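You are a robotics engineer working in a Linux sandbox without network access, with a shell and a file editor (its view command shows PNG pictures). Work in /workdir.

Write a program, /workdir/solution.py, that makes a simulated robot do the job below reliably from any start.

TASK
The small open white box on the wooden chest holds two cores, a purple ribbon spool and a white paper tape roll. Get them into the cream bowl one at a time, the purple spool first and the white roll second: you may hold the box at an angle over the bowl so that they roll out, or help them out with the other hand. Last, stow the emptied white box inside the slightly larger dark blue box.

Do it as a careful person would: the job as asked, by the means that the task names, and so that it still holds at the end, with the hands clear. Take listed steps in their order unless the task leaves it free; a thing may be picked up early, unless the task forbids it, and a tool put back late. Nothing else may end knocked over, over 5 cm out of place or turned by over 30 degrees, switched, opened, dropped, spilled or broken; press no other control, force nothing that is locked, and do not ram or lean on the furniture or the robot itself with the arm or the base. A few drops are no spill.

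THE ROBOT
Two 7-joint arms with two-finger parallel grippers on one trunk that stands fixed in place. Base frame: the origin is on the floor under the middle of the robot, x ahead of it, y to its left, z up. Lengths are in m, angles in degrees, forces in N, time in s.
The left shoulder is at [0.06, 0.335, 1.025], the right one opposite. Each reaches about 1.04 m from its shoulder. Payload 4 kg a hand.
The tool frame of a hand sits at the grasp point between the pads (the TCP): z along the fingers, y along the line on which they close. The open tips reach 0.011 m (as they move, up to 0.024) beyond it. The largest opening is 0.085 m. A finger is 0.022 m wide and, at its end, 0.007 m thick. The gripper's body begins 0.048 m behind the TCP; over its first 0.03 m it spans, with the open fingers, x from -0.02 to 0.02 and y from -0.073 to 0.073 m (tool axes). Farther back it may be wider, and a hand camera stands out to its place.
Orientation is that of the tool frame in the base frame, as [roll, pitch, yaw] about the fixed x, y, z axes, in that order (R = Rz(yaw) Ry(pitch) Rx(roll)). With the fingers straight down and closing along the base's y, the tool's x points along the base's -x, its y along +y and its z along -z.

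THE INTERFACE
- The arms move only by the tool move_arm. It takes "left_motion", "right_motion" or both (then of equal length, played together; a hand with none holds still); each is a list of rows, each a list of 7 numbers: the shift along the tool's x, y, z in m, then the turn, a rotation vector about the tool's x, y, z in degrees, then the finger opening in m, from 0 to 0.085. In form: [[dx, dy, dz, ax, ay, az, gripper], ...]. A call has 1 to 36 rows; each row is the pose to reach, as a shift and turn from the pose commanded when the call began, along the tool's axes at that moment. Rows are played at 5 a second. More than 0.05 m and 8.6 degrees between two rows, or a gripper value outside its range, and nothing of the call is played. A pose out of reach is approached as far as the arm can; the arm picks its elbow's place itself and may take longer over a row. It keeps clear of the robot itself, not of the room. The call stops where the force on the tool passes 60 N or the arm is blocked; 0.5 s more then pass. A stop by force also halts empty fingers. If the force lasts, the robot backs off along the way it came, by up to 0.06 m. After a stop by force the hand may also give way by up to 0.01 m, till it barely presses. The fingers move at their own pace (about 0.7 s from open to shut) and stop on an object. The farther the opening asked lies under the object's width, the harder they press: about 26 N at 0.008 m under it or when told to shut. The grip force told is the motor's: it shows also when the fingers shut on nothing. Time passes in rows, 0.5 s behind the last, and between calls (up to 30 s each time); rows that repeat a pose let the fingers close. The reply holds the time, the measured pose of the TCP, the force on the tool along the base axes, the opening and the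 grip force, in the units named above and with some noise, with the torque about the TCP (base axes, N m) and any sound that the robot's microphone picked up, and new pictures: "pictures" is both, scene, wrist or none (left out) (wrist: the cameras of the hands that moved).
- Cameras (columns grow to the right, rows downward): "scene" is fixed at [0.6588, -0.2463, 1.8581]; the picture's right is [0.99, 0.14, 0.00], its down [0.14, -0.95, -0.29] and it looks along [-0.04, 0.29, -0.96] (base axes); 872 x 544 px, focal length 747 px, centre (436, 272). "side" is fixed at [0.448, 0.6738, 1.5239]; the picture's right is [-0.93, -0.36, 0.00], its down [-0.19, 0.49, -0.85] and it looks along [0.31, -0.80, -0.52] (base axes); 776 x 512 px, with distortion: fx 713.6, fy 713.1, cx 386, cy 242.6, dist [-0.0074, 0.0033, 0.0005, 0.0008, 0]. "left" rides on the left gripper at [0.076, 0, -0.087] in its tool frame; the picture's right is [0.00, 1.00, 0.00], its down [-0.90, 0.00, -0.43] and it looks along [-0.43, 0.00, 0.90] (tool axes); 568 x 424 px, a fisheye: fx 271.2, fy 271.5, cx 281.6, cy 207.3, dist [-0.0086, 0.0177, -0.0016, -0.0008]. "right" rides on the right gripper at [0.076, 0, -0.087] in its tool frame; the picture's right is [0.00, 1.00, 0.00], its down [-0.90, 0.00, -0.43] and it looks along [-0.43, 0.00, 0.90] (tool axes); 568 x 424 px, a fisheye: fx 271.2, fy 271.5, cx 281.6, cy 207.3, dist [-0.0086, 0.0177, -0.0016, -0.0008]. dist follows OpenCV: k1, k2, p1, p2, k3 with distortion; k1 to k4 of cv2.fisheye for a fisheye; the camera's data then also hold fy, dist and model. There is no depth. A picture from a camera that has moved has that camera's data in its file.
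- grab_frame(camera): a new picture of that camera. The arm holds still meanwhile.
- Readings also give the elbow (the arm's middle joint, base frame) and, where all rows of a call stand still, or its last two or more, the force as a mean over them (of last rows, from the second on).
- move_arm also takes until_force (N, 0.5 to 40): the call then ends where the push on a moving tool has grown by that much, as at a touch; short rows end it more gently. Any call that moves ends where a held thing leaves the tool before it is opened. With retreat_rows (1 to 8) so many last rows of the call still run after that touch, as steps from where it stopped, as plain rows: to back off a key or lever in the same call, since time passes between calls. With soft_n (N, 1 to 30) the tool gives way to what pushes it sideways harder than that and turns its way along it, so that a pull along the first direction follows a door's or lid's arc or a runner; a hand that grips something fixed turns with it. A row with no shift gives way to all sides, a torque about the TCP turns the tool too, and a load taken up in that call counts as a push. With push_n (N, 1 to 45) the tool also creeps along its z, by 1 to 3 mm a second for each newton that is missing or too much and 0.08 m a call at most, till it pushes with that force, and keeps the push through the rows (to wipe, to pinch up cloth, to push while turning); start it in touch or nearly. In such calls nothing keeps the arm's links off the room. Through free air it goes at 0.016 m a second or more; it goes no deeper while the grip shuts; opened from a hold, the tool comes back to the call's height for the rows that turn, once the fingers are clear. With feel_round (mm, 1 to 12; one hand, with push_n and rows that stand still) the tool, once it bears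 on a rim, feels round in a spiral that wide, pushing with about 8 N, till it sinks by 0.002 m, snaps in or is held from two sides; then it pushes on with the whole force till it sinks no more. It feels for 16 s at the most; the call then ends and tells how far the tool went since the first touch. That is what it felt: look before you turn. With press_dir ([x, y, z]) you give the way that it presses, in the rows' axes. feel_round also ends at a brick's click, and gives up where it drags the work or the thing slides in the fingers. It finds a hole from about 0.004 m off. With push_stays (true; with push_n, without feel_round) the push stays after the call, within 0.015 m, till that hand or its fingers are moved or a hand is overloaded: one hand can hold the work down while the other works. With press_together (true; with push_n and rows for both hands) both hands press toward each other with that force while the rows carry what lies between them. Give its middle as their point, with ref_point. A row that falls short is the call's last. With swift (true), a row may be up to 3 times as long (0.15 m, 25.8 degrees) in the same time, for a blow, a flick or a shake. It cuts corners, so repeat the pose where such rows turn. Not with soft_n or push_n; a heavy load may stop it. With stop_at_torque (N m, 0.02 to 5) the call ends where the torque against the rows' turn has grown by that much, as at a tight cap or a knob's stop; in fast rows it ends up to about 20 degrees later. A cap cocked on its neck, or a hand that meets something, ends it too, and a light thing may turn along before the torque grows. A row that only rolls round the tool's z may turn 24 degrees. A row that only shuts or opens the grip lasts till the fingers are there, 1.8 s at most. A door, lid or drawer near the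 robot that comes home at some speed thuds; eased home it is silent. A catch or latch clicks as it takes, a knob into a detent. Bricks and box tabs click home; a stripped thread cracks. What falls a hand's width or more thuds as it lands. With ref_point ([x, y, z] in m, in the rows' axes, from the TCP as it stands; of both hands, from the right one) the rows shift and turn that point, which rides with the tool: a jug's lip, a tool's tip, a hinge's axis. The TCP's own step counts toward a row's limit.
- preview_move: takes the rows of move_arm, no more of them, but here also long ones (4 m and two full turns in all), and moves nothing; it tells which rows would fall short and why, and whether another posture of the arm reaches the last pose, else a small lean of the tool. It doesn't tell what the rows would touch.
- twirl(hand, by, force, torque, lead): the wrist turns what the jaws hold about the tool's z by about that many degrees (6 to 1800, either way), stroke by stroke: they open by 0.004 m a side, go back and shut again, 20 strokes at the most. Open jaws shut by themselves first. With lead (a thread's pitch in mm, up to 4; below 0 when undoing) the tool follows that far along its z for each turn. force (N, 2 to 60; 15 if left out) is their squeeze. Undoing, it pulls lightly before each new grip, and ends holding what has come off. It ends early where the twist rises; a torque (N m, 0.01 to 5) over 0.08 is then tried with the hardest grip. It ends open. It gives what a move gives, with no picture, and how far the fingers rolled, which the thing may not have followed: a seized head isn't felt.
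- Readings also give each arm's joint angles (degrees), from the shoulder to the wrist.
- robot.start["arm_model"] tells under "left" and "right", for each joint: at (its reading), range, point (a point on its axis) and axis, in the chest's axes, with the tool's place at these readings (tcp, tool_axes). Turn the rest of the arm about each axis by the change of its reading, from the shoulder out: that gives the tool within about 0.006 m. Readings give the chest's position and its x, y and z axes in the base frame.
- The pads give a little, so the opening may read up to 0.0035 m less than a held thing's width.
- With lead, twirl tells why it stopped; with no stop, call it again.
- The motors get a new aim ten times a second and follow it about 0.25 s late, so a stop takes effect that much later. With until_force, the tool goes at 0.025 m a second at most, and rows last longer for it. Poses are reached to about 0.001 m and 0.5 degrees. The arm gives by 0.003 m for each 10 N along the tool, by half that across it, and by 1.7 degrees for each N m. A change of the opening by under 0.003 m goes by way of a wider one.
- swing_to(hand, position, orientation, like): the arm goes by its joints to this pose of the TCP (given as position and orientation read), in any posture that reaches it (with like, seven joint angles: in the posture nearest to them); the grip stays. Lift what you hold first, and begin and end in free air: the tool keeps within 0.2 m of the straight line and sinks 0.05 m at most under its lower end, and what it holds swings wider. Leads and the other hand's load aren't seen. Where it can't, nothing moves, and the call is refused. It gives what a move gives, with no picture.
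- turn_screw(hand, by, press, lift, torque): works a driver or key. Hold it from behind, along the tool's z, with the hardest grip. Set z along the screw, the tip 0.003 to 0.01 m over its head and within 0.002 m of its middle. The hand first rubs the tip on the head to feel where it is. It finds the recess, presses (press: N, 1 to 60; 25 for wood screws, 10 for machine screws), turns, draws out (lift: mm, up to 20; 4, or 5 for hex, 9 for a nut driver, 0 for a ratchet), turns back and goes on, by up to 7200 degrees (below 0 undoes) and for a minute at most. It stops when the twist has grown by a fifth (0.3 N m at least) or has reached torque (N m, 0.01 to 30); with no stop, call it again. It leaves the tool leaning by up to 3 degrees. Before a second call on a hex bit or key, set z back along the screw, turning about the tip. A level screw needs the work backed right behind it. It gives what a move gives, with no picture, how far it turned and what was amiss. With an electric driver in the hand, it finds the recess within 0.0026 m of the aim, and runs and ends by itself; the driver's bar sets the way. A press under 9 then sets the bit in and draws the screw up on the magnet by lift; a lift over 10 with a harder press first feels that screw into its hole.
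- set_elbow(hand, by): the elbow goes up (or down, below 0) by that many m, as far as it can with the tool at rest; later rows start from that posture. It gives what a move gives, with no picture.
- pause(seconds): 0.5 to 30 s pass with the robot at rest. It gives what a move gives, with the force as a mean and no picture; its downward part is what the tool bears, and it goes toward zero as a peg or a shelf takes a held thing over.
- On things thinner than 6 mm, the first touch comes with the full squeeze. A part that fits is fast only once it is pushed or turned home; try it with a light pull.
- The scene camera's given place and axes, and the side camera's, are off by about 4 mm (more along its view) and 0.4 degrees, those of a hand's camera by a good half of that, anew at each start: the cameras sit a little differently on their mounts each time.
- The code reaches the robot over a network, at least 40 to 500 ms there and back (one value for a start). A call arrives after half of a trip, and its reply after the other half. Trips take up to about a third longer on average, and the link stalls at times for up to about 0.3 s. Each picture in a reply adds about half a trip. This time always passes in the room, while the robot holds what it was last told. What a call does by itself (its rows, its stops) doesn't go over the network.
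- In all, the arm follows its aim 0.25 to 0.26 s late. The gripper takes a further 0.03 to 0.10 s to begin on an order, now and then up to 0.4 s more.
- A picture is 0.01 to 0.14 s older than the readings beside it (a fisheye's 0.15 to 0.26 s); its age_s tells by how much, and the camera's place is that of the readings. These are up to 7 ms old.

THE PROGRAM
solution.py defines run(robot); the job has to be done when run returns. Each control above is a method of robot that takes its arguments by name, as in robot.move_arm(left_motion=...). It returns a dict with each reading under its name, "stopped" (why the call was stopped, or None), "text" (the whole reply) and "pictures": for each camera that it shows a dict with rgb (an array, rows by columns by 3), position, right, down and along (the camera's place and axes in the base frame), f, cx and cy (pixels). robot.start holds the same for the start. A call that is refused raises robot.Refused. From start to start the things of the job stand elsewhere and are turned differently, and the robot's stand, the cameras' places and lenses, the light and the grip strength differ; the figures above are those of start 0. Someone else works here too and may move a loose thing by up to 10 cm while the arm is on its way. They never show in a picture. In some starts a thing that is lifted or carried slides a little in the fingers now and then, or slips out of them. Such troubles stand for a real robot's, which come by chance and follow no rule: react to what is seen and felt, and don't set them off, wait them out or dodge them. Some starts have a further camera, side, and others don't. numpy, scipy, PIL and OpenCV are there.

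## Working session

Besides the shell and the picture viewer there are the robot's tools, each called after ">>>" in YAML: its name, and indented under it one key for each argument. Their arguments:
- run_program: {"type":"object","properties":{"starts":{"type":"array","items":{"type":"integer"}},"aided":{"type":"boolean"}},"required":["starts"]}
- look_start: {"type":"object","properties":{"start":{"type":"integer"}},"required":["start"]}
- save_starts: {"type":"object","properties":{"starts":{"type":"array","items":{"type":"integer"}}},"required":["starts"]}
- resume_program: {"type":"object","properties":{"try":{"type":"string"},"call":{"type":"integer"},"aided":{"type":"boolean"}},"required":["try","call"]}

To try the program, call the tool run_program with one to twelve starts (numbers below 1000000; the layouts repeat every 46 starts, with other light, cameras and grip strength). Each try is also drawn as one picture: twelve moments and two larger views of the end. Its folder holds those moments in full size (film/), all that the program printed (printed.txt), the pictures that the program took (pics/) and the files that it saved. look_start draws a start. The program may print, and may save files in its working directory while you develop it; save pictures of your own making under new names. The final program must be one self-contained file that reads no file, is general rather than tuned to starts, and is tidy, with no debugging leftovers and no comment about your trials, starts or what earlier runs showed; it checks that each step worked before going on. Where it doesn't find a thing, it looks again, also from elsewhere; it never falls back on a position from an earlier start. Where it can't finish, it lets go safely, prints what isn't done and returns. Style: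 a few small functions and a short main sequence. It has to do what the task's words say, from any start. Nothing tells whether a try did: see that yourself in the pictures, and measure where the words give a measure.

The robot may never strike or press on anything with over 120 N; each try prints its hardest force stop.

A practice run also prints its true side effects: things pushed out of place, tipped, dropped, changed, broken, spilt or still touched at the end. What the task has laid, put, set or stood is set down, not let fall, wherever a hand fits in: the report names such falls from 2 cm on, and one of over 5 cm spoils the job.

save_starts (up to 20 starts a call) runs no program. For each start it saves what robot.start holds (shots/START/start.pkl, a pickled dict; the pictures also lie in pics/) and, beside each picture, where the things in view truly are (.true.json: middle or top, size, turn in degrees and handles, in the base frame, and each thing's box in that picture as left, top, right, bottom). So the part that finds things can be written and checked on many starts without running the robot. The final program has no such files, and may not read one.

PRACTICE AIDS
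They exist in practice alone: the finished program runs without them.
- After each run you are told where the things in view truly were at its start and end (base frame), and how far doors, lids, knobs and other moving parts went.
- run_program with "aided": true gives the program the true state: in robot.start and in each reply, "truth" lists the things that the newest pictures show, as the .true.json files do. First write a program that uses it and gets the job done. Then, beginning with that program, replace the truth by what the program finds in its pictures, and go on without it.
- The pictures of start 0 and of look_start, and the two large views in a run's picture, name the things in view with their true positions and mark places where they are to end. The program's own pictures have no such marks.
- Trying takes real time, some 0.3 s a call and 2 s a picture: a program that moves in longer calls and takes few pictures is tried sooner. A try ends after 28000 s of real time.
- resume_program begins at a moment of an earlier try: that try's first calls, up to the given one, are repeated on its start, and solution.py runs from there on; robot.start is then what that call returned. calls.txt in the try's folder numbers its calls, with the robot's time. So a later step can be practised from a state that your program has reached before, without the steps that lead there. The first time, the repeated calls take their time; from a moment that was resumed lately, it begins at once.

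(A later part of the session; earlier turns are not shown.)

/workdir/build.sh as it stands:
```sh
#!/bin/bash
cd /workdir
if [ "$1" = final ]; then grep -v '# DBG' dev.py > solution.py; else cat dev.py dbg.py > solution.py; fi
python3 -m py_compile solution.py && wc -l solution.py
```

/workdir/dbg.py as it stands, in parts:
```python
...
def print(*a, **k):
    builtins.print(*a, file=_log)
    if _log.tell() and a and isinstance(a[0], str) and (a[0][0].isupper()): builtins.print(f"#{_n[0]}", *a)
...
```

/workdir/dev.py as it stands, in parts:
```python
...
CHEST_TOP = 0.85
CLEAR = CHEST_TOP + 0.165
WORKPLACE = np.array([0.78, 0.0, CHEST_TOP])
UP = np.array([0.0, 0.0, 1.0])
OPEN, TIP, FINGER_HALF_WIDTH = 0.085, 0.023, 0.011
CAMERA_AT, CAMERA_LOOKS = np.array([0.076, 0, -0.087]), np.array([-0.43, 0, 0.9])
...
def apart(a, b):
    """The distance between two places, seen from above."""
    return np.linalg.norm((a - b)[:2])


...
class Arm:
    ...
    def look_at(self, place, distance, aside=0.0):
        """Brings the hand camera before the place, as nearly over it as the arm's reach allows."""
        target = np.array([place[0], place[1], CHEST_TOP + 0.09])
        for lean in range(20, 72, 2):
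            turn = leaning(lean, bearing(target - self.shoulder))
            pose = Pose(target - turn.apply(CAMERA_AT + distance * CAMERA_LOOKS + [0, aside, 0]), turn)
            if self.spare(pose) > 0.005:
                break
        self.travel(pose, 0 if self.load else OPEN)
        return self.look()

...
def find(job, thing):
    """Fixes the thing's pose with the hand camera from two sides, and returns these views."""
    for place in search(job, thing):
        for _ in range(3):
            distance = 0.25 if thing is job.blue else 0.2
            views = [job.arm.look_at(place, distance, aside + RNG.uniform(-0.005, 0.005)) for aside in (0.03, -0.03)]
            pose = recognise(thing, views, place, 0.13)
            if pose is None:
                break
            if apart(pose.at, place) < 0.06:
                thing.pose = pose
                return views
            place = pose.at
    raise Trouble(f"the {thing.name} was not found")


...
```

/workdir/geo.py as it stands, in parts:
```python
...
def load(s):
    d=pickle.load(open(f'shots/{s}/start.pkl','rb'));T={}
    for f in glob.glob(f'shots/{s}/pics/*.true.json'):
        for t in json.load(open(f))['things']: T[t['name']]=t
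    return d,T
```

View /workdir/runs/019_start53/film.png

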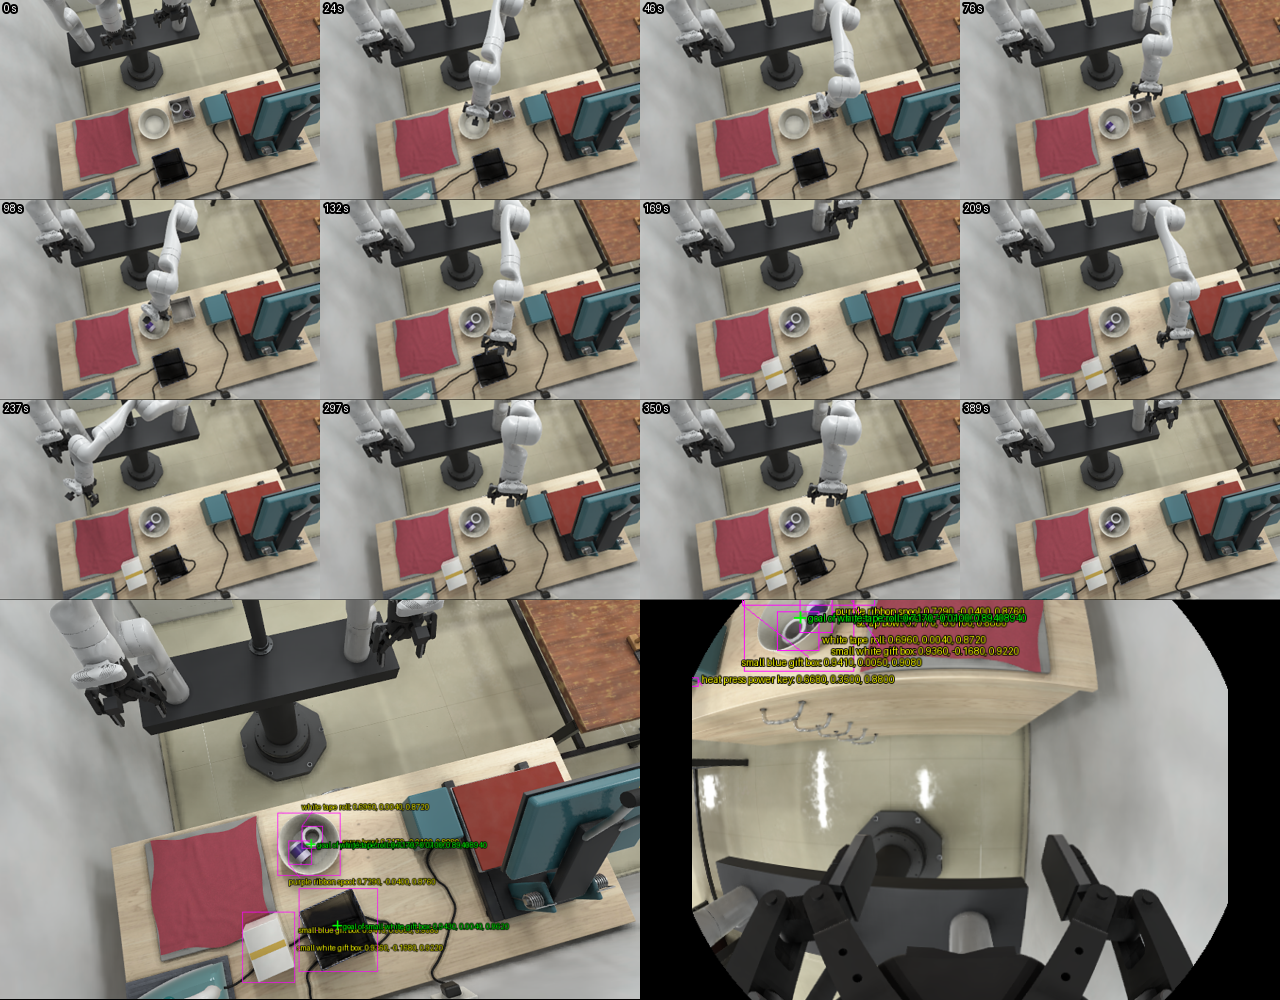

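```bash
cd /workdir; echo normal; cat runs/01[2358]_*/log.txt | grep '^grip' | awk '{print $3}' | sort -g | head -12 | tr '\n' ' '; echo; for s in 46 47 48 49 50 51 52 53 54 56 58 59; do echo "== $s"; grep -E '^(grip|down|Trouble|Test)' runs/019_start$s/log.txt | grep -v 'did not get' | cut -c1-70 | tr '\n' '|'; echo; done; python3 - <<'E'
import pickle
s=pickle.load(open('/workdir/shots/0/start.pkl','rb'))
print([j['range'] for j in s['arm_model']['left']['joints']] if 'joints' in s['arm_model']['left'] else s['arm_model']['left'])
E
```

```text
normal
-0.0013 -0.0012 -0.0012 -0.0011 -0.0011 -0.0011 0.001 0.001 0.001 0.001 0.001 0.001 
== 46
grip left 0.0012 0.018 0.0068 0 -71|down -2.8|grip left -0.0012 0.026 0.0122 0 13|down -6.9|Test drop of white roll row 1 of 13 travel|Trouble: the white roll slipped out of the fingers|grip left 0.0013 0.018 0.0122 0 57|down -6.9|Test drop of white box row 3 of 5 travel|Trouble: the white box slipped out of the fingers|
== 47
grip left 0.0026 0.018 0.0068 0 -71|down -2.8|Test drop of purple spool row 4 of 6 lift|Trouble: the purple spool slipped out of the fingers|grip left 0.0041 0.026 0.0068 6 51|down -2.8|grip left 0.0012 0.018 0.0122 0 -17|down -6.8|Test drop of white box row 3 of 5 travel|Trouble: the white box slipped out of the fingers|Trouble: the white box is no longer where it was|Trouble: the boxes are out of reach|
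== 48
grip left 0.0013 0.018 0.0068 0 -66|down -2.8|Test drop of purple spool row 2 of 13 travel|Trouble: the purple spool slipped out of the fingers|grip right -0.0036 0.02 0.042 34 37|Trouble: the fingers met something on their way to the purple spool|grip right -0.0051 0.02 0.042 18 39|Trouble: the fingers met something on their way to the purple spool|grip right 0.0106 0.02 0.042 27 2|Trouble: the fingers met something on their way to the purple spool|
== 49
grip left 0.0015 0.026 0.0068 18 34|down -2.8|Test drop of purple spool row 4 of 6 lift|Trouble: the purple spool slipped out of the fingers|grip left -0.0043 0.02 0.052 4 -80|Trouble: the fingers met something on their way to the purple spool|grip right 0.0017 0.02 0.052 24 28|down -2.8|Trouble: the purple spool slipped out of the fingers|grip right -0.0029 0.02 0.042 23 20|Trouble: the fingers met something on their way to the purple spool|grip right -0.0028 0.02 0.042 35 24|Trouble: the fingers met something on their way to the purple spool|grip right -0.0052 0.02 0.042 23 20|down -2.8|Trouble: the purple spool could not be set down in the bowl|
== 50
grip left 0.0013 0.018 0.0068 26 40|down -2.8|grip left -0.0014 0.026 0.0122 0 -3|down -8.3|Test drop of white roll row 4 of 7 lift|Trouble: the white roll slipped out of the fingers|grip left 0.0019 0.018 0.0122 0 -13|down -8.3|Test drop of white box row 10 of 17 lift|Trouble: the white box slipped out of the fingers|
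== 51
grip left 0.002 0.022 0.0068 0 21|down -2.8|Test drop of purple spool row 2 of 6 lift|Trouble: the purple spool slipped out of the fingers|grip left 0.0015 0.026 0.0068 0 27|down -2.8|grip left 0.001 0.022 0.0122 0 23|down -8.3|Test drop of white box row 2 of 5 travel|Trouble: the white box slipped out of the fingers|
== 52
grip left 0.0018 0.022 0.0068 0 -71|down -2.8|Test drop of purple spool row 4 of 6 lift|Trouble: the purple spool slipped out of the fingers|grip left 0.0042 0.026 0.0068 12 41|down -2.8|Trouble: the purple spool slipped out of the fingers|grip left 0.0013 0.026 0.0068 18 2|down -2.8|grip left 0.0013 0.018 0.0122 0 18|down -6.2|Test drop of white box row 15 of 20 lift|Trouble: the white box slipped out of the fingers|
== 53
grip left 0.0015 0.018 0.0068 0 -76|down -2.8|Test drop of purple spool row 8 of 15 travel|Trouble: the purple spool slipped out of the fingers|grip left -0.0014 0.026 0.0122 0 -3|down -10.1|Test drop of white box row 0 of 5 travel|Trouble: the white box slipped out of the fingers|Trouble: the white box was not found|Trouble: the white box was not found|Trouble: the white box was not found|
== 54
grip left 0.002 0.022 0.0068 0 -66|down -2.8|Test drop of purple spool row 6 of 13 travel|Trouble: the purple spool slipped out of the fingers|grip left 0.001 0.022 0.0122 0 -18|down -26.3|Test drop of white box row 9 of 19 lift|Trouble: the white box slipped out of the fingers|
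== 56
grip left 0.0012 0.018 0.0068 0 -71|down -2.8|Test drop of purple spool row 4 of 6 lift|Trouble: the purple spool slipped out of the fingers|grip left 0.0044 0.026 0.0068 12 56|down -2.8|grip left -0.0013 0.026 0.0122 0 2|down -7.7|Test drop of white box row 2 of 5 travel|Trouble: the white box slipped out of the fingers|
== 58
grip left 0.0025 0.018 0.0068 0 -67|down -2.8|Test drop of purple spool row 4 of 6 lift|Trouble: the purple spool slipped out of the fingers|grip left 0.0032 0.026 0.0068 0 45|down -2.8|grip left 0.0015 0.018 0.0122 0 -13|down -8.3|Test drop of white box row 7 of 15 lift|Trouble: the white box slipped out of the fingers|
== 59
grip left 0.0013 0.026 0.0068 18 35|down -2.8|Test drop of purple spool row 8 of 12 travel|Trouble: the purple spool slipped out of the fingers|grip left 0.001 0.022 0.0122 0 -22|down -2.8|Test drop of white box row 0 of 5 travel|Trouble: the white box slipped out of the fingers|
{'at': [4.53, 8.89, -18.08, 78.61, 2.75, 92.93, 157.76], 'range': [[-175.0, 175.0], [-126.0, 126.0], [-175.0, 175.0], [2.0, 145.0], [-175.0, 175.0], [-117.0, 117.0], [-175.0, 175.0]], 'point': [[0.06, 0.33, -0.1284], [0.0604, 0.3354, 0.0], [0.0933, 0.3391, 0.2079], [0.1233, 0.3307, 0.416], [0.3135, 0.2459, 0.427], [0.4114, 0.2057, 0.4324], [0.4113, 0.2055, 0.2649]], 'axis': [[0.0, 0.0, -1.0], [0.0789, 0.9969, 0.0], [0.1541, -0.0122, 0.988], [0.3807, 0.9235, -0.048], [0.9243, -0.3784, 0.0511], [0.3788, 0.9255, 0.0], [-0.0001, 0.0, -1.0]], 'slides': [False, False, False, False, False, False, False], 'tcp': [0.4113, 0.2056, 0.1229], 'tool_axes': [[-1.0, 0.0003, 0.0001], [0.0003, 1.0, 0.0], [-0.0001, 0.0, -1.0]]}
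```

```bash
cd /workdir; grep -v '^  fit' runs/018_start24/log.txt 2>/dev/null | grep -B12 -A6 slipped | cut -c1-260; ls -d runs/*start24; grep -l slipped runs/0{03,04,05,06,07,08,09,10,11,12,13,14,15,16,17,18}_*/log.txt 2>/dev/null; ls runs | wc -l
```

```text
runs/015_start24
runs/015_start24/log.txt
72
```

```bash
cd /workdir; grep -v '^  fit' runs/015_start24/log.txt | grep -B12 -A6 slipped | cut -c1-260; for s in 52 49; do echo == $s; grep -v '^  fit' runs/019_start$s/log.txt | awk '/Test drop of purple/{f=1} f' | grep -B10 -A6 'spool slipped' | tail -18 | cut -c1-200; done
```

```text
mv#58 t176.4 l [0.637 0.087 1.032] e[1 0 1] 0.3 F[0.4, 0.0, 0.5] o0.0852 g0.0 j4:71 
mv#60 t178.5 l [0.609 0.033 1.032] e[0 0 1] 0.2 F[-0.5, -0.1, 0.0] o0.0852 g0.1 j4:71 
stow ('right', 1, 25, np.float64(3.469446951953614e-18), 0.032, array([0.0169, 0.0105, 0.    ]), 33)
mv#62 t187.4 l [0.38  0.302 1.151] e[0 1 1] 0.2 F[0.0, 0.0, 0.2] o0.0852 g0.1 j4:102 
mv#63 t192.0 r [ 0.781 -0.073  1.077] e[-1  0 -1] 0.1 F[-0.5, -0.3, -0.1] o0.0851 g0.0 j4:29 
mv#65 t194.3 r [ 0.802 -0.135  1.079] e[1 0 1] 0.1 F[-0.2, -0.1, 0.0] o0.0851 g0.0 j4:28 
stow ('right', 1, 25, np.float64(3.469446951953614e-18), 0.032, array([0.0134, 0.0105, 0.    ]), 33)
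mv#67 t200.8 r [0.615 0.108 1.014] e[-1  1  0] 0.4 F[0.4, -0.5, 0.0] o0.024 g0.0 j4:49 
mv#69 t206.5 r [0.632 0.109 0.933] e[-1  0 -1] 0.2 F[-0.5, 0.7, 0.1] o0.024 g0.0 j4:55 4
mv#70 t208.3 r [0.632 0.109 0.934] e[-1  0  0] 0.2 F[0.4, 0.7, -0.9] o0.0028 g36.9 j4:55 
    truth#71 small white gift box [0.627, 0.105, 0.894] 171.0 0
mv#71 t210.9 r [0.63  0.108 1.084] e[-2 -1  1] 0.1 F[0.5, 0.9, 0.1] o0.0 g34.7 j4:30  stopped in row 7 (right hand): the held thing left the tool; the commanded pose is now the measured one
Trouble: the white box slipped out of the fingers
mv#72 t212.5 r [0.63  0.108 1.084] e[0 0 0] 0.0 F[-0.4, 0.3, -0.4] o0.0019 g0.2 j4:30 
mv#73 t214.6 r [0.63  0.108 1.119] e[0 0 0] 0.3 F[-0.5, 0.5, 0.2] o0.0019 g0.0 j4:24 
mv#74 t217.3 r [0.607 0.062 1.032] e[0 0 1] 0.4 F[0.4, -0.1, -0.1] o0.0852 g0.1 j4:59 
mv#76 t219.7 r [0.641 0.01  1.032] e[0 0 1] 0.4 F[0.1, 0.1, 0.0] o0.0852 g0.0 j4:59 
stow ('right', 1, 25, np.float64(3.469446951953614e-18), 0.032, array([0.0134, 0.0105, 0.    ]), 44)
mv#78 t227.1 r [ 0.786 -0.081  1.077] e[0 0 0] 0.2 F[-0.5, 0.5, -0.7] o0.0852 g0.1 j4:35 
== 52
mv#21 t66.2 l [0.65  0.124 1.015] e[0 0 0] 0.1 F[0.0, 0.1, 0.6] o0.0037 g0.1 j4:38 
mv#22 t68.3 l [0.65  0.124 1.049] e[ 0  0 -1] 0.1 F[-0.1, -0.1, -0.2] o0.0037 g0.1 j4:30 
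mv#23 t72.5 l [0.656 0.155 1.031] e[ 0 -1  0] 0.3 F[-0.3, 1.7, 0.2] o0.0852 g0.1 j4:72 
mv#25 t74.8 l [0.636 0.098 1.03 ] e[ 0 -1 -1] 0.2 F[0.2, 0.3, -0.9] o0.0852 g0.1 j4:72 
grip left 0.0042 0.026 0.0068 12 41
mv#27 t89.5 l [0.652 0.1   0.985] e[0 0 0] 0.2 F[0.0, -0.7, 0.2] o0.0187 g0.0 j4:58 
mv#29 t96.8 l [0.661 0.106 0.902] e[1 0 0] 0.2 F[0.3, 0.3, 0.3] o0.0187 g0.0 j4:65 4
mv#30 t98.5 l [0.661 0.106 0.902] e[1 0 0] 0.2 F[0.0, 0.1, 0.3] o0.0094 g37.9 j4:65 
down -2.8
    truth#31 purple ribbon spool [0.674, 0.105, 0.88] 148.0 0
mv#31 t100.6 l [0.66  0.106 1.015] e[-1  1  0] 0.1 F[-0.5, 0.2, 0.0] o0.0 g30.4 j4:52 
Trouble: the purple spool slipped out of the fingers
mv#32 t102.2 l [0.66  0.106 1.015] e[0 1 0] 0.1 F[0.4, 0.4, 0.0] o0.0019 g0.1 j4:52 
mv#33 t104.4 l [0.659 0.106 1.05 ] e[-1  0  0] 0.1 F[-0.6, 0.7, -0.3] o0.0019 g0.1 j4:46 
mv#34 t107.3 l [0.642 0.156 1.031] e[0 0 0] 0.3 F[-0.6, -0.1, 0.4] o0.085 g0.0 j4:76 
mv#36 t109.6 l [0.623 0.102 1.03 ] e[0 0 0] 0.3 F[-0.3, 0.5, -0.7] o0.085 g0.0 j4:76 
grip left 0.0013 0.026 0.0068 18 2
mv#38 t120.4 l [0.658 0.092 0.985] e[0 0 0] 0.3 F[-0.2, -0.6, -0.6] o0.0184 g0.1 j4:70 
== 49
--
mv#55 t192.7 r [0.651 0.153 0.914] e[ 0 -1  4] 0.2 F[1.2, 0.1, 1.0] o0.0645 g0.1 j4:38 4 stopped in row 7 (right hand): the force on the tool changed by as much as was asked; the commanded pose now li
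    truth#56 purple ribbon spool [0.664, 0.166, 0.881] -25.0 91
    truth#56 white tape roll [0.688, 0.108, 0.875] -133.0 3
    truth#56 small white gift box [0.69, 0.137, 0.897] -114.0 3
mv#56 t198.9 r [0.652 0.155 0.926] e[ 2  3 11] 2.1 F[-2.6, 0.8, 9.8] o0.0309 g34.7 j4:39 
down -2.8
    truth#57 purple ribbon spool [0.745, 0.143, 0.939] 156.0 91
    truth#57 white tape roll [0.701, 0.102, 0.937] -132.0 5
    truth#57 small white gift box [0.704, 0.131, 0.96] -113.0 5
mv#57 t200.7 r [0.654 0.152 1.002] e[  1  -3 -13] 2.2 F[-0.6, -0.2, -0.4] o0.0026 g29.6 j4:24 
Trouble: the purple spool slipped out of the fingers
    truth#58 purple ribbon spool [0.676, 0.176, 0.875] -23.0 90
    truth#58 white tape roll [0.699, 0.106, 0.872] -131.0 0
    truth#58 small white gift box [0.697, 0.136, 0.894] -112.0 0
mv#58 t202.1 r [0.654 0.152 1.002] e[0 0 0] 0.1 F[0.9, 0.5, -0.7] o0.0057 g0.0 j4:24 
mv#59 t204.1 r [0.655 0.153 1.039] e[1 1 1] 0.3 F[-0.2, -0.6, 0.7] o0.0057 g0.1 j4:25 
mv#60 t206.5 r [0.641 0.154 1.032] e[0 0 2] 0.2 F[-0.5, -0.2, 0.3] o0.0847 g0.1 j4:34 
```

```bash
cd /workdir; cp dev.py dev_old3.py; python3 - <<'E'
s=open('dev.py').read()
s=s.replace('''WORKPLACE = np.array([0.78, 0.0, CHEST_TOP])
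''','''WORKPLACE = np.array([0.78, 0.0, CHEST_TOP])
FREE_AIR = ([0.55, -0.3], [0.98, 0.18])
''')
s=s.replace('''as nearly over it as the arm's reach allows."""
        target = np.array([place[0], place[1], CHEST_TOP + 0.09])''','''as nearly over it as the arm's reach and the free air allow."""
        target = np.array([*np.clip(place[:2], *FREE_AIR), CHEST_TOP + 0.09])''')
s=s.replace('''            distance = 0.25 if thing is job.blue else 0.2
''','''            distance = 0.26 if thing is job.blue or job.blue.pose and apart(place, job.blue.middle) < 0.13 else 0.2
''')
open('dev.py','w').write(s)
E
./build.sh; grep -h -A1 '^mv.* 4$\|^mv.* 4 stopped' runs/018_*/log.txt | grep -o 'o0\.[0-9]* g[0-9][0-9]\.[0-9]' | awk '{print $1}' | sort | uniq -c | tr '\n' ' '
```

```text
794 solution.py
      3 o0.0026       2 o0.0027       3 o0.0028       1 o0.0029       1 o0.003       1 o0.0068       1 o0.0069       2 o0.007       2 o0.0088       1 o0.0092       1 o0.0099       2 o0.0108       1 o0.0109       1 o0.0112       2 o0.0115       1 o0.0116 
```

>>> run_program:
  starts: [92,93,94,95,96,97,98,99,100,101,102,103]

```text
start 92: the program ran to its end; ended at 263 s after 99 calls; force stops 0; side effects: none; picture: runs/020_start92/film.png
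truly, at the start (base frame, m): purple ribbon spool middle [0.667, 0.127, 0.88], turned 180.0 degrees; scrap bowl middle [0.599, -0.077, 0.888], turned -5.0 degrees; white tape roll middle [0.618, 0.078, 0.872], turned 180.0 degrees; small white gift box middle [0.64, 0.1, 0.894], turned 180.0 degrees; small blue gift box middle [0.839, -0.076, 0.911], turned 49.0 degrees; red wrapping cloth middle [0.704, -0.353, 0.863], its own corners [[0.544, -0.186, 0.862], [0.54, -0.49, 0.866], [0.846, -0.507, 0.864], [0.851, -0.202, 0.863]], 100% lying open; felted pressing board middle [0.703, -0.35, 0.856], turned -90.0 degrees
truly, at the end (base frame, m): purple ribbon spool middle [0.619, -0.093, 0.88], turned -141.0 degrees; scrap bowl middle [0.596, -0.075, 0.888], turned -5.0 degrees; white tape roll middle [0.578, -0.058, 0.872], turned 155.0 degrees; small white gift box middle [0.838, -0.081, 0.914], turned 140.0 degrees; small blue gift box middle [0.839, -0.075, 0.912], turned 47.0 degrees; heat press power key middle [0.618, 0.3, 0.88], slid to -0.0 (shut 0.0, open 0.002); red wrapping cloth middle [0.704, -0.353, 0.863], its own corners [[0.544, -0.186, 0.862], [0.54, -0.49, 0.866], [0.846, -0.507, 0.864], [0.851, -0.202, 0.863]], 100% lying open; felted pressing board middle [0.703, -0.35, 0.856], turned -90.0 degrees
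truly, parts that move: heat press power key slides from 0 (shut) to 2 (open) mm: -0 at the start, -0 to -0 on the way, -0 at the end; top paper chest drawer slides from 0 (shut) to 453 (open) mm: 0 at the start, 0 to 0 on the way, 0 at the end; heat press lid turns from 0 (shut) to 55 (open) degrees: 54.9 at the start, 54.9 to 54.9 on the way, 54.9 at the end; second paper chest drawer slides from 0 (shut) to 453 (open) mm: 0 at the start, 0 to 0 on the way, 0 at the end; iron heat dial turns from 0 (shut) to 270 (open) degrees: 0 at the start, 0 to 0 on the way, 0 at the end
#63 Trouble: the white box slipped out of the fingers
#99 Done.

start 93: the program ran to its end; ended at 185 s after 79 calls; force stops 0; side effects: none; picture: runs/020_start93/film.png
truly, at the start (base frame, m): purple ribbon spool middle [0.667, 0.127, 0.88], turned 180.0 degrees; scrap bowl middle [0.64, -0.09, 0.888], turned 180.0 degrees; white tape roll middle [0.618, 0.078, 0.872], turned 180.0 degrees; small white gift box middle [0.64, 0.1, 0.894], turned 180.0 degrees; small blue gift box middle [0.848, 0.041, 0.907], turned 156.0 degrees; heat press power key middle [0.618, 0.3, 0.88], slid to -0.0 (shut 0.0, open 0.002); red wrapping cloth middle [0.705, -0.352, 0.863], its own corners [[0.544, -0.185, 0.862], [0.54, -0.49, 0.866], [0.846, -0.507, 0.864], [0.852, -0.202, 0.863]], 100% lying open; felted pressing board middle [0.703, -0.35, 0.856], turned -90.0 degrees
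truly, at the end (base frame, m): purple ribbon spool middle [0.659, -0.109, 0.88], turned -129.0 degrees; scrap bowl middle [0.636, -0.089, 0.888], turned 179.0 degrees; white tape roll middle [0.611, -0.088, 0.872], turned -170.0 degrees; small white gift box middle [0.845, 0.044, 0.905], turned 155.0 degrees; small blue gift box middle [0.845, 0.038, 0.906], turned 158.0 degrees; heat press power key middle [0.618, 0.3, 0.88], slid to -0.0 (shut 0.0, open 0.002); red wrapping cloth middle [0.705, -0.352, 0.863], its own corners [[0.544, -0.185, 0.862], [0.54, -0.49, 0.866], [0.846, -0.507, 0.864], [0.852, -0.202, 0.863]], 100% lying open; felted pressing board middle [0.703, -0.35, 0.856], turned -90.0 degrees
truly, parts that move: heat press power key slides from 0 (shut) to 2 (open) mm: -0 at the start, -0 to -0 on the way, -0 at the end; top paper chest drawer slides from 0 (shut) to 453 (open) mm: 0 at the start, 0 to 0 on the way, 0 at the end; heat press lid turns from 0 (shut) to 55 (open) degrees: 54.9 at the start, 54.9 to 54.9 on the way, 54.9 at the end; second paper chest drawer slides from 0 (shut) to 453 (open) mm: 0 at the start, 0 to 0 on the way, 0 at the end
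#79 Done.

start 94: the program ran to its end; ended at 208 s after 80 calls; force stops 0; side effects: none; picture: runs/020_start94/film.png
truly, at the start (base frame, m): purple ribbon spool middle [0.667, 0.077, 0.88], turned 180.0 degrees; scrap bowl middle [0.653, -0.143, 0.888], turned -1.0 degrees; white tape roll middle [0.618, 0.028, 0.872], turned 180.0 degrees; small white gift box middle [0.64, 0.05, 0.894], turned 180.0 degrees; small blue gift box middle [0.951, -0.012, 0.907], turned 118.0 degrees; heat press power key middle [0.617, 0.25, 0.88], slid to -0.0 (shut 0.0, open 0.002)
truly, at the end (base frame, m): purple ribbon spool middle [0.666, -0.158, 0.88], turned -139.0 degrees; scrap bowl middle [0.645, -0.141, 0.888], turned -1.0 degrees; white tape roll middle [0.62, -0.137, 0.872], turned -155.0 degrees; small white gift box middle [0.939, -0.01, 0.918], turned -145.0 degrees; small blue gift box middle [0.942, -0.014, 0.906], turned 128.0 degrees; heat press power key middle [0.617, 0.25, 0.88], slid to -0.0 (shut 0.0, open 0.002); red wrapping cloth middle [0.705, -0.402, 0.863], its own corners [[0.544, -0.235, 0.862], [0.54, -0.539, 0.866], [0.847, -0.556, 0.864], [0.852, -0.252, 0.863]], 100% lying open; felted pressing board middle [0.703, -0.4, 0.856], turned -90.0 degrees
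truly, parts that move: heat press power key slides from 0 (shut) to 2 (open) mm: -0 at the start, -0 to -0 on the way, -0 at the end; top paper chest drawer slides from 0 (shut) to 453 (open) mm: 0 at the start, 0 to 0 on the way, 0 at the end; heat press lid turns from 0 (shut) to 55 (open) degrees: 54.9 at the start, 54.9 to 54.9 on the way, 54.9 at the end; second paper chest drawer slides from 0 (shut) to 453 (open) mm: 0 at the start, 0 to 0 on the way, 0 at the end
#80 Done.

start 95: the program ran to its end; ended at 367 s after 151 calls; force stops 0; side effects: none; picture: runs/020_start95/film.png
truly, at the start (base frame, m): purple ribbon spool middle [0.717, 0.127, 0.88], turned 180.0 degrees; scrap bowl middle [0.692, -0.079, 0.888], turned -81.0 degrees; white tape roll middle [0.668, 0.078, 0.872], turned 180.0 degrees; small white gift box middle [0.69, 0.1, 0.894], turned 180.0 degrees; small blue gift box middle [0.903, -0.06, 0.916], turned -138.0 degrees; heat press power key middle [0.668, 0.3, 0.88], slid to -0.0 (shut 0.0, open 0.002)
truly, at the end (base frame, m): purple ribbon spool middle [0.705, -0.094, 0.88], turned -131.0 degrees; scrap bowl middle [0.688, -0.076, 0.888], turned -81.0 degrees; white tape roll middle [0.665, -0.062, 0.872], turned 158.0 degrees; small white gift box middle [0.902, -0.061, 0.915], turned 134.0 degrees; small blue gift box middle [0.904, -0.057, 0.915], turned -140.0 degrees; heat press power key middle [0.668, 0.3, 0.88], slid to -0.0 (shut 0.0, open 0.002)
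truly, parts that move: heat press power key slides from 0 (shut) to 2 (open) mm: -0 at the start, -0 to -0 on the way, -0 at the end; top paper chest drawer slides from 0 (shut) to 453 (open) mm: 0 at the start, 0 to 0 on the way, 0 at the end; heat press lid turns from 0 (shut) to 55 (open) degrees: 54.9 at the start, 54.9 to 55 on the way, 55 at the end; second paper chest drawer slides from 0 (shut) to 453 (open) mm: 0 at the start, 0 to 0 on the way, 0 at the end; iron heat dial turns from 0 (shut) to 270 (open) degrees: 0 at the start, 0 to 0 on the way, 0 at the end
#63 Trouble: the white box slipped out of the fingers
#76 Trouble: the fingers met something on their way to the white box
#89 Trouble: the fingers met something on their way to the white box
#104 Trouble: the white box slipped out of the fingers
#123 Trouble: the fingers met something on their way to the white box
#151 Not done: stow the white box in the blue one

start 96: the program ran to its end; ended at 209 s after 80 calls; force stops 0; side effects: none; picture: runs/020_start96/film.png
truly, at the start (base frame, m): purple ribbon spool middle [0.667, 0.077, 0.88], turned 180.0 degrees; scrap bowl middle [0.694, -0.123, 0.888], turned -3.0 degrees; white tape roll middle [0.618, 0.028, 0.872], turned 180.0 degrees; small white gift box middle [0.64, 0.05, 0.894], turned 180.0 degrees; small blue gift box middle [0.922, -0.037, 0.908], turned -130.0 degrees; heat press power key middle [0.618, 0.25, 0.88], slid to -0.0 (shut 0.0, open 0.002)
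truly, at the end (base frame, m): purple ribbon spool middle [0.704, -0.14, 0.88], turned -136.0 degrees; scrap bowl middle [0.684, -0.122, 0.888], turned -3.0 degrees; white tape roll middle [0.658, -0.12, 0.872], turned 171.0 degrees; small white gift box middle [0.892, -0.065, 0.911], turned -126.0 degrees; small blue gift box middle [0.888, -0.056, 0.909], turned -126.0 degrees; heat press power key middle [0.618, 0.25, 0.88], slid to -0.0 (shut 0.0, open 0.002); red wrapping cloth middle [0.705, -0.402, 0.863], its own corners [[0.544, -0.235, 0.862], [0.54, -0.54, 0.866], [0.846, -0.557, 0.864], [0.852, -0.252, 0.863]], 100% lying open; felted pressing board middle [0.703, -0.4, 0.856], turned -90.0 degrees
truly, parts that move: heat press power key slides from 0 (shut) to 2 (open) mm: -0 at the start, -0 to -0 on the way, -0 at the end; top paper chest drawer slides from 0 (shut) to 453 (open) mm: 0 at the start, 0 to 0 on the way, 0 at the end; heat press lid turns from 0 (shut) to 55 (open) degrees: 54.9 at the start, 54.9 to 54.9 on the way, 54.9 at the end; second paper chest drawer slides from 0 (shut) to 453 (open) mm: 0 at the start, 0 to 0 on the way, 0 at the end
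#80 Done.

start 97: the program ran to its end; ended at 246 s after 100 calls; force stops 0; side effects: none; picture: runs/020_start97/film.png
truly, at the start (base frame, m): purple ribbon spool middle [0.667, 0.127, 0.88], turned 180.0 degrees; scrap bowl middle [0.64, -0.09, 0.888], turned 180.0 degrees; white tape roll middle [0.618, 0.078, 0.872], turned 180.0 degrees; small white gift box middle [0.64, 0.1, 0.894], turned 180.0 degrees; small blue gift box middle [0.847, -0.063, 0.907], turned 66.0 degrees; heat press power key middle [0.618, 0.3, 0.88], slid to -0.0 (shut 0.0, open 0.002)
truly, at the end (base frame, m): purple ribbon spool middle [0.667, -0.083, 0.88], turned 135.0 degrees; scrap bowl middle [0.639, -0.092, 0.888], turned -180.0 degrees; white tape roll middle [0.617, -0.103, 0.872], turned -156.0 degrees; small white gift box middle [0.836, -0.065, 0.902], turned 158.0 degrees; small blue gift box middle [0.836, -0.067, 0.903], turned 66.0 degrees; heat press power key middle [0.618, 0.3, 0.88], slid to -0.0 (shut 0.0, open 0.002); red wrapping cloth middle [0.705, -0.352, 0.863], its own corners [[0.544, -0.185, 0.862], [0.54, -0.49, 0.866], [0.846, -0.507, 0.864], [0.852, -0.202, 0.863]], 100% lying open; felted pressing board middle [0.703, -0.35, 0.856], turned -90.0 degrees
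truly, parts that move: heat press power key slides from 0 (shut) to 2 (open) mm: -0 at the start, -0 to -0 on the way, -0 at the end; top paper chest drawer slides from 0 (shut) to 453 (open) mm: 0 at the start, 0 to 0 on the way, 0 at the end; heat press lid turns from 0 (shut) to 55 (open) degrees: 54.9 at the start, 54.9 to 54.9 on the way, 54.9 at the end; second paper chest drawer slides from 0 (shut) to 453 (open) mm: 0 at the start, 0 to 0 on the way, 0 at the end; iron heat dial turns from 0 (shut) to 270 (open) degrees: 0 at the start, 0 to 0 on the way, 0 at the end
#38 Trouble: the fingers met something on their way to the white roll
#48 Trouble: the fingers met something on their way to the white roll
#100 Done.

start 98: the program ran to its end; ended at 184 s after 79 calls; force stops 0; side effects: none; picture: runs/020_start98/film.png
truly, at the start (base frame, m): purple ribbon spool middle [0.667, 0.127, 0.88], turned 180.0 degrees; scrap bowl middle [0.604, -0.094, 0.888], turned 178.0 degrees; white tape roll middle [0.618, 0.078, 0.872], turned 180.0 degrees; small white gift box middle [0.64, 0.1, 0.894], turned 180.0 degrees; small blue gift box middle [0.878, 0.041, 0.906], turned 35.0 degrees; heat press power key middle [0.618, 0.3, 0.88], slid to -0.0 (shut 0.0, open 0.002)
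truly, at the end (base frame, m): purple ribbon spool middle [0.618, -0.111, 0.88], turned 137.0 degrees; scrap bowl middle [0.599, -0.09, 0.888], turned 178.0 degrees; white tape roll middle [0.58, -0.075, 0.872], turned 151.0 degrees; small white gift box middle [0.876, 0.046, 0.905], turned 125.0 degrees; small blue gift box middle [0.876, 0.041, 0.904], turned 36.0 degrees; heat press power key middle [0.618, 0.3, 0.88], slid to -0.0 (shut 0.0, open 0.002); red wrapping cloth middle [0.705, -0.352, 0.863], its own corners [[0.544, -0.185, 0.862], [0.54, -0.49, 0.866], [0.846, -0.507, 0.864], [0.852, -0.202, 0.863]], 100% lying open; felted pressing board middle [0.703, -0.35, 0.856], turned -90.0 degrees
truly, parts that move: heat press power key slides from 0 (shut) to 2 (open) mm: -0 at the start, -0 to -0 on the way, -0 at the end; top paper chest drawer slides from 0 (shut) to 453 (open) mm: 0 at the start, 0 to 0 on the way, 0 at the end; heat press lid turns from 0 (shut) to 55 (open) degrees: 54.9 at the start, 54.9 to 54.9 on the way, 54.9 at the end; second paper chest drawer slides from 0 (shut) to 453 (open) mm: 0 at the start, 0 to 0 on the way, 0 at the end
#79 Done.

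start 99: the program ran to its end; ended at 192 s after 79 calls; force stops 0; side effects: none; picture: runs/020_start99/film.png
truly, at the start (base frame, m): purple ribbon spool middle [0.717, 0.177, 0.88], turned 180.0 degrees; scrap bowl middle [0.725, -0.014, 0.888], turned -172.0 degrees; white tape roll middle [0.668, 0.128, 0.872], turned 180.0 degrees; small white gift box middle [0.69, 0.15, 0.894], turned 180.0 degrees; small blue gift box middle [0.955, 0.008, 0.906], turned 4.0 degrees
truly, at the end (base frame, m): purple ribbon spool middle [0.742, -0.03, 0.88], turned -132.0 degrees; scrap bowl middle [0.722, -0.013, 0.888], turned -172.0 degrees; white tape roll middle [0.699, -0.003, 0.872], turned 146.0 degrees; small white gift box middle [0.963, 0.004, 0.912], turned -174.0 degrees; small blue gift box middle [0.96, 0.01, 0.91], turned 5.0 degrees; heat press power key middle [0.668, 0.35, 0.88], slid to -0.0 (shut 0.0, open 0.002)
truly, parts that move: heat press power key slides from 0 (shut) to 2 (open) mm: -0 at the start, -0 to -0 on the way, -0 at the end; top paper chest drawer slides from 0 (shut) to 453 (open) mm: 0 at the start, 0 to 0 on the way, 0 at the end; heat press lid turns from 0 (shut) to 55 (open) degrees: 54.9 at the start, 54.9 to 54.9 on the way, 54.9 at the end; second paper chest drawer slides from 0 (shut) to 453 (open) mm: 0 at the start, 0 to 0 on the way, 0 at the end
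#79 Done.

start 100: the program ran to its end; ended at 222 s after 80 calls; force stops 0; side effects: none; picture: runs/020_start100/film.png
truly, at the start (base frame, m): purple ribbon spool middle [0.667, 0.077, 0.88], turned 180.0 degrees; scrap bowl middle [0.632, -0.13, 0.888], turned -85.0 degrees; white tape roll middle [0.618, 0.028, 0.872], turned 180.0 degrees; small white gift box middle [0.64, 0.05, 0.894], turned 180.0 degrees; small blue gift box middle [0.86, -0.076, 0.909], turned -52.0 degrees; heat press power key middle [0.618, 0.25, 0.88], slid to -0.0 (shut 0.0, open 0.002)
truly, at the end (base frame, m): purple ribbon spool middle [0.649, -0.147, 0.88], turned 112.0 degrees; scrap bowl middle [0.628, -0.129, 0.888], turned -85.0 degrees; white tape roll middle [0.603, -0.124, 0.872], turned -169.0 degrees; small white gift box middle [0.852, -0.077, 0.903], turned -142.0 degrees; small blue gift box middle [0.852, -0.078, 0.903], turned -53.0 degrees; heat press power key middle [0.618, 0.25, 0.88], slid to -0.0 (shut 0.0, open 0.002); red wrapping cloth middle [0.705, -0.402, 0.863], its own corners [[0.544, -0.235, 0.862], [0.54, -0.54, 0.866], [0.846, -0.557, 0.864], [0.852, -0.252, 0.863]], 100% lying open; felted pressing board middle [0.703, -0.4, 0.856], turned -90.0 degrees
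truly, parts that move: heat press power key slides from 0 (shut) to 2 (open) mm: -0 at the start, -0 to -0 on the way, -0 at the end; top paper chest drawer slides from 0 (shut) to 453 (open) mm: 0 at the start, 0 to 0 on the way, 0 at the end; heat press lid turns from 0 (shut) to 55 (open) degrees: 54.9 at the start, 54.9 to 54.9 on the way, 54.9 at the end; second paper chest drawer slides from 0 (shut) to 453 (open) mm: 0 at the start, 0 to 0 on the way, 0 at the end
#80 Done.

start 101: the program ran to its end; ended at 199 s after 80 calls; force stops 0; side effects: none; picture: runs/020_start101/film.png
truly, at the start (base frame, m): purple ribbon spool middle [0.667, 0.127, 0.88], turned 180.0 degrees; scrap bowl middle [0.64, -0.09, 0.888], turned -180.0 degrees; white tape roll middle [0.618, 0.078, 0.872], turned 180.0 degrees; small white gift box middle [0.64, 0.1, 0.894], turned 180.0 degrees; small blue gift box middle [0.891, -0.074, 0.91], turned 106.0 degrees; heat press power key middle [0.617, 0.3, 0.88], slid to -0.0 (shut 0.0, open 0.002); red wrapping cloth middle [0.705, -0.352, 0.863], its own corners [[0.544, -0.185, 0.862], [0.54, -0.489, 0.866], [0.847, -0.506, 0.864], [0.852, -0.202, 0.863]], 100% lying open; felted pressing board middle [0.703, -0.35, 0.856], turned -90.0 degrees
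truly, at the end (base frame, m): purple ribbon spool middle [0.662, -0.106, 0.88], turned 115.0 degrees; scrap bowl middle [0.639, -0.089, 0.888], turned -180.0 degrees; white tape roll middle [0.62, -0.073, 0.872], turned 122.0 degrees; small white gift box middle [0.873, -0.076, 0.909], turned -145.0 degrees; small blue gift box middle [0.884, -0.076, 0.909], turned 125.0 degrees; heat press power key middle [0.617, 0.3, 0.88], slid to -0.0 (shut 0.0, open 0.002); red wrapping cloth middle [0.705, -0.352, 0.863], its own corners [[0.544, -0.185, 0.862], [0.54, -0.489, 0.866], [0.847, -0.506, 0.864], [0.852, -0.202, 0.863]], 100% lying open; felted pressing board middle [0.703, -0.35, 0.856], turned -90.0 degrees
truly, parts that move: heat press power key slides from 0 (shut) to 2 (open) mm: -0 at the start, -0 to -0 on the way, -0 at the end; top paper chest drawer slides from 0 (shut) to 453 (open) mm: 0 at the start, 0 to 0 on the way, 0 at the end; heat press lid turns from 0 (shut) to 55 (open) degrees: 54.9 at the start, 54.9 to 54.9 on the way, 54.9 at the end; second paper chest drawer slides from 0 (shut) to 453 (open) mm: 0 at the start, 0 to 0 on the way, 0 at the end; iron heat dial turns from 0 (shut) to 270 (open) degrees: 0 at the start, 0 to 0 on the way, 0 at the end
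#80 Done.

start 102: the program ran to its end; ended at 187 s after 79 calls; force stops 0; side effects: none; picture: runs/020_start102/film.png
truly, at the start (base frame, m): purple ribbon spool middle [0.667, 0.127, 0.88], turned 180.0 degrees; scrap bowl middle [0.651, -0.071, 0.888], turned 87.0 degrees; white tape roll middle [0.618, 0.078, 0.872], turned 180.0 degrees; small white gift box middle [0.64, 0.1, 0.894], turned 180.0 degrees; small blue gift box middle [0.922, 0.064, 0.906], turned -27.0 degrees
truly, at the end (base frame, m): purple ribbon spool middle [0.67, -0.086, 0.88], turned -128.0 degrees; scrap bowl middle [0.646, -0.071, 0.888], turned 86.0 degrees; white tape roll middle [0.622, -0.069, 0.872], turned -113.0 degrees; small white gift box middle [0.919, 0.055, 0.912], turned 155.0 degrees; small blue gift box middle [0.916, 0.062, 0.904], turned -26.0 degrees; heat press power key middle [0.618, 0.3, 0.88], slid to -0.0 (shut 0.0, open 0.002); red wrapping cloth middle [0.705, -0.352, 0.863], its own corners [[0.544, -0.185, 0.862], [0.54, -0.49, 0.866], [0.846, -0.507, 0.864], [0.852, -0.202, 0.863]], 100% lying open; felted pressing board middle [0.703, -0.35, 0.856], turned -90.0 degrees
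truly, parts that move: heat press power key slides from 0 (shut) to 2 (open) mm: -0 at the start, -0 to -0 on the way, -0 at the end; top paper chest drawer slides from 0 (shut) to 453 (open) mm: 0 at the start, 0 to 0 on the way, 0 at the end; heat press lid turns from 0 (shut) to 55 (open) degrees: 54.9 at the start, 54.9 to 54.9 on the way, 54.9 at the end; second paper chest drawer slides from 0 (shut) to 453 (open) mm: 0 at the start, 0 to 0 on the way, 0 at the end
#79 Done.

start 103: the program ran to its end; ended at 192 s after 79 calls; force stops 0; side effects: none; picture: runs/020_start103/film.png
truly, at the start (base frame, m): purple ribbon spool middle [0.667, 0.177, 0.88], turned 180.0 degrees; scrap bowl middle [0.623, -0.035, 0.888], turned 5.0 degrees; white tape roll middle [0.618, 0.128, 0.872], turned 180.0 degrees; small white gift box middle [0.64, 0.15, 0.894], turned 180.0 degrees; small blue gift box middle [0.949, 0.018, 0.908], turned 144.0 degrees
truly, at the end (base frame, m): purple ribbon spool middle [0.645, -0.053, 0.88], turned 111.0 degrees; scrap bowl middle [0.622, -0.035, 0.888], turned 5.0 degrees; white tape roll middle [0.602, -0.021, 0.872], turned 127.0 degrees; small white gift box middle [0.943, 0.023, 0.905], turned 148.0 degrees; small blue gift box middle [0.94, 0.019, 0.904], turned 146.0 degrees; heat press power key middle [0.618, 0.35, 0.88], slid to -0.0 (shut 0.0, open 0.002); red wrapping cloth middle [0.705, -0.302, 0.863], its own corners [[0.544, -0.135, 0.862], [0.54, -0.44, 0.866], [0.846, -0.457, 0.864], [0.852, -0.152, 0.863]], 100% lying open; felted pressing board middle [0.703, -0.3, 0.856], turned -90.0 degrees
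truly, parts that move: heat press power key slides from 0 (shut) to 2 (open) mm: -0 at the start, -0 to -0 on the way, -0 at the end; top paper chest drawer slides from 0 (shut) to 453 (open) mm: 0 at the start, 0 to 0 on the way, 0 at the end; heat press lid turns from 0 (shut) to 55 (open) degrees: 54.9 at the start, 54.9 to 54.9 on the way, 54.9 at the end; second paper chest drawer slides from 0 (shut) to 453 (open) mm: 0 at the start, 0 to 0 on the way, 0 at the end; iron heat dial turns from 0 (shut) to 270 (open) degrees: 0 at the start, 0 to 0 on the way, 0 at the end
#79 Done.
```

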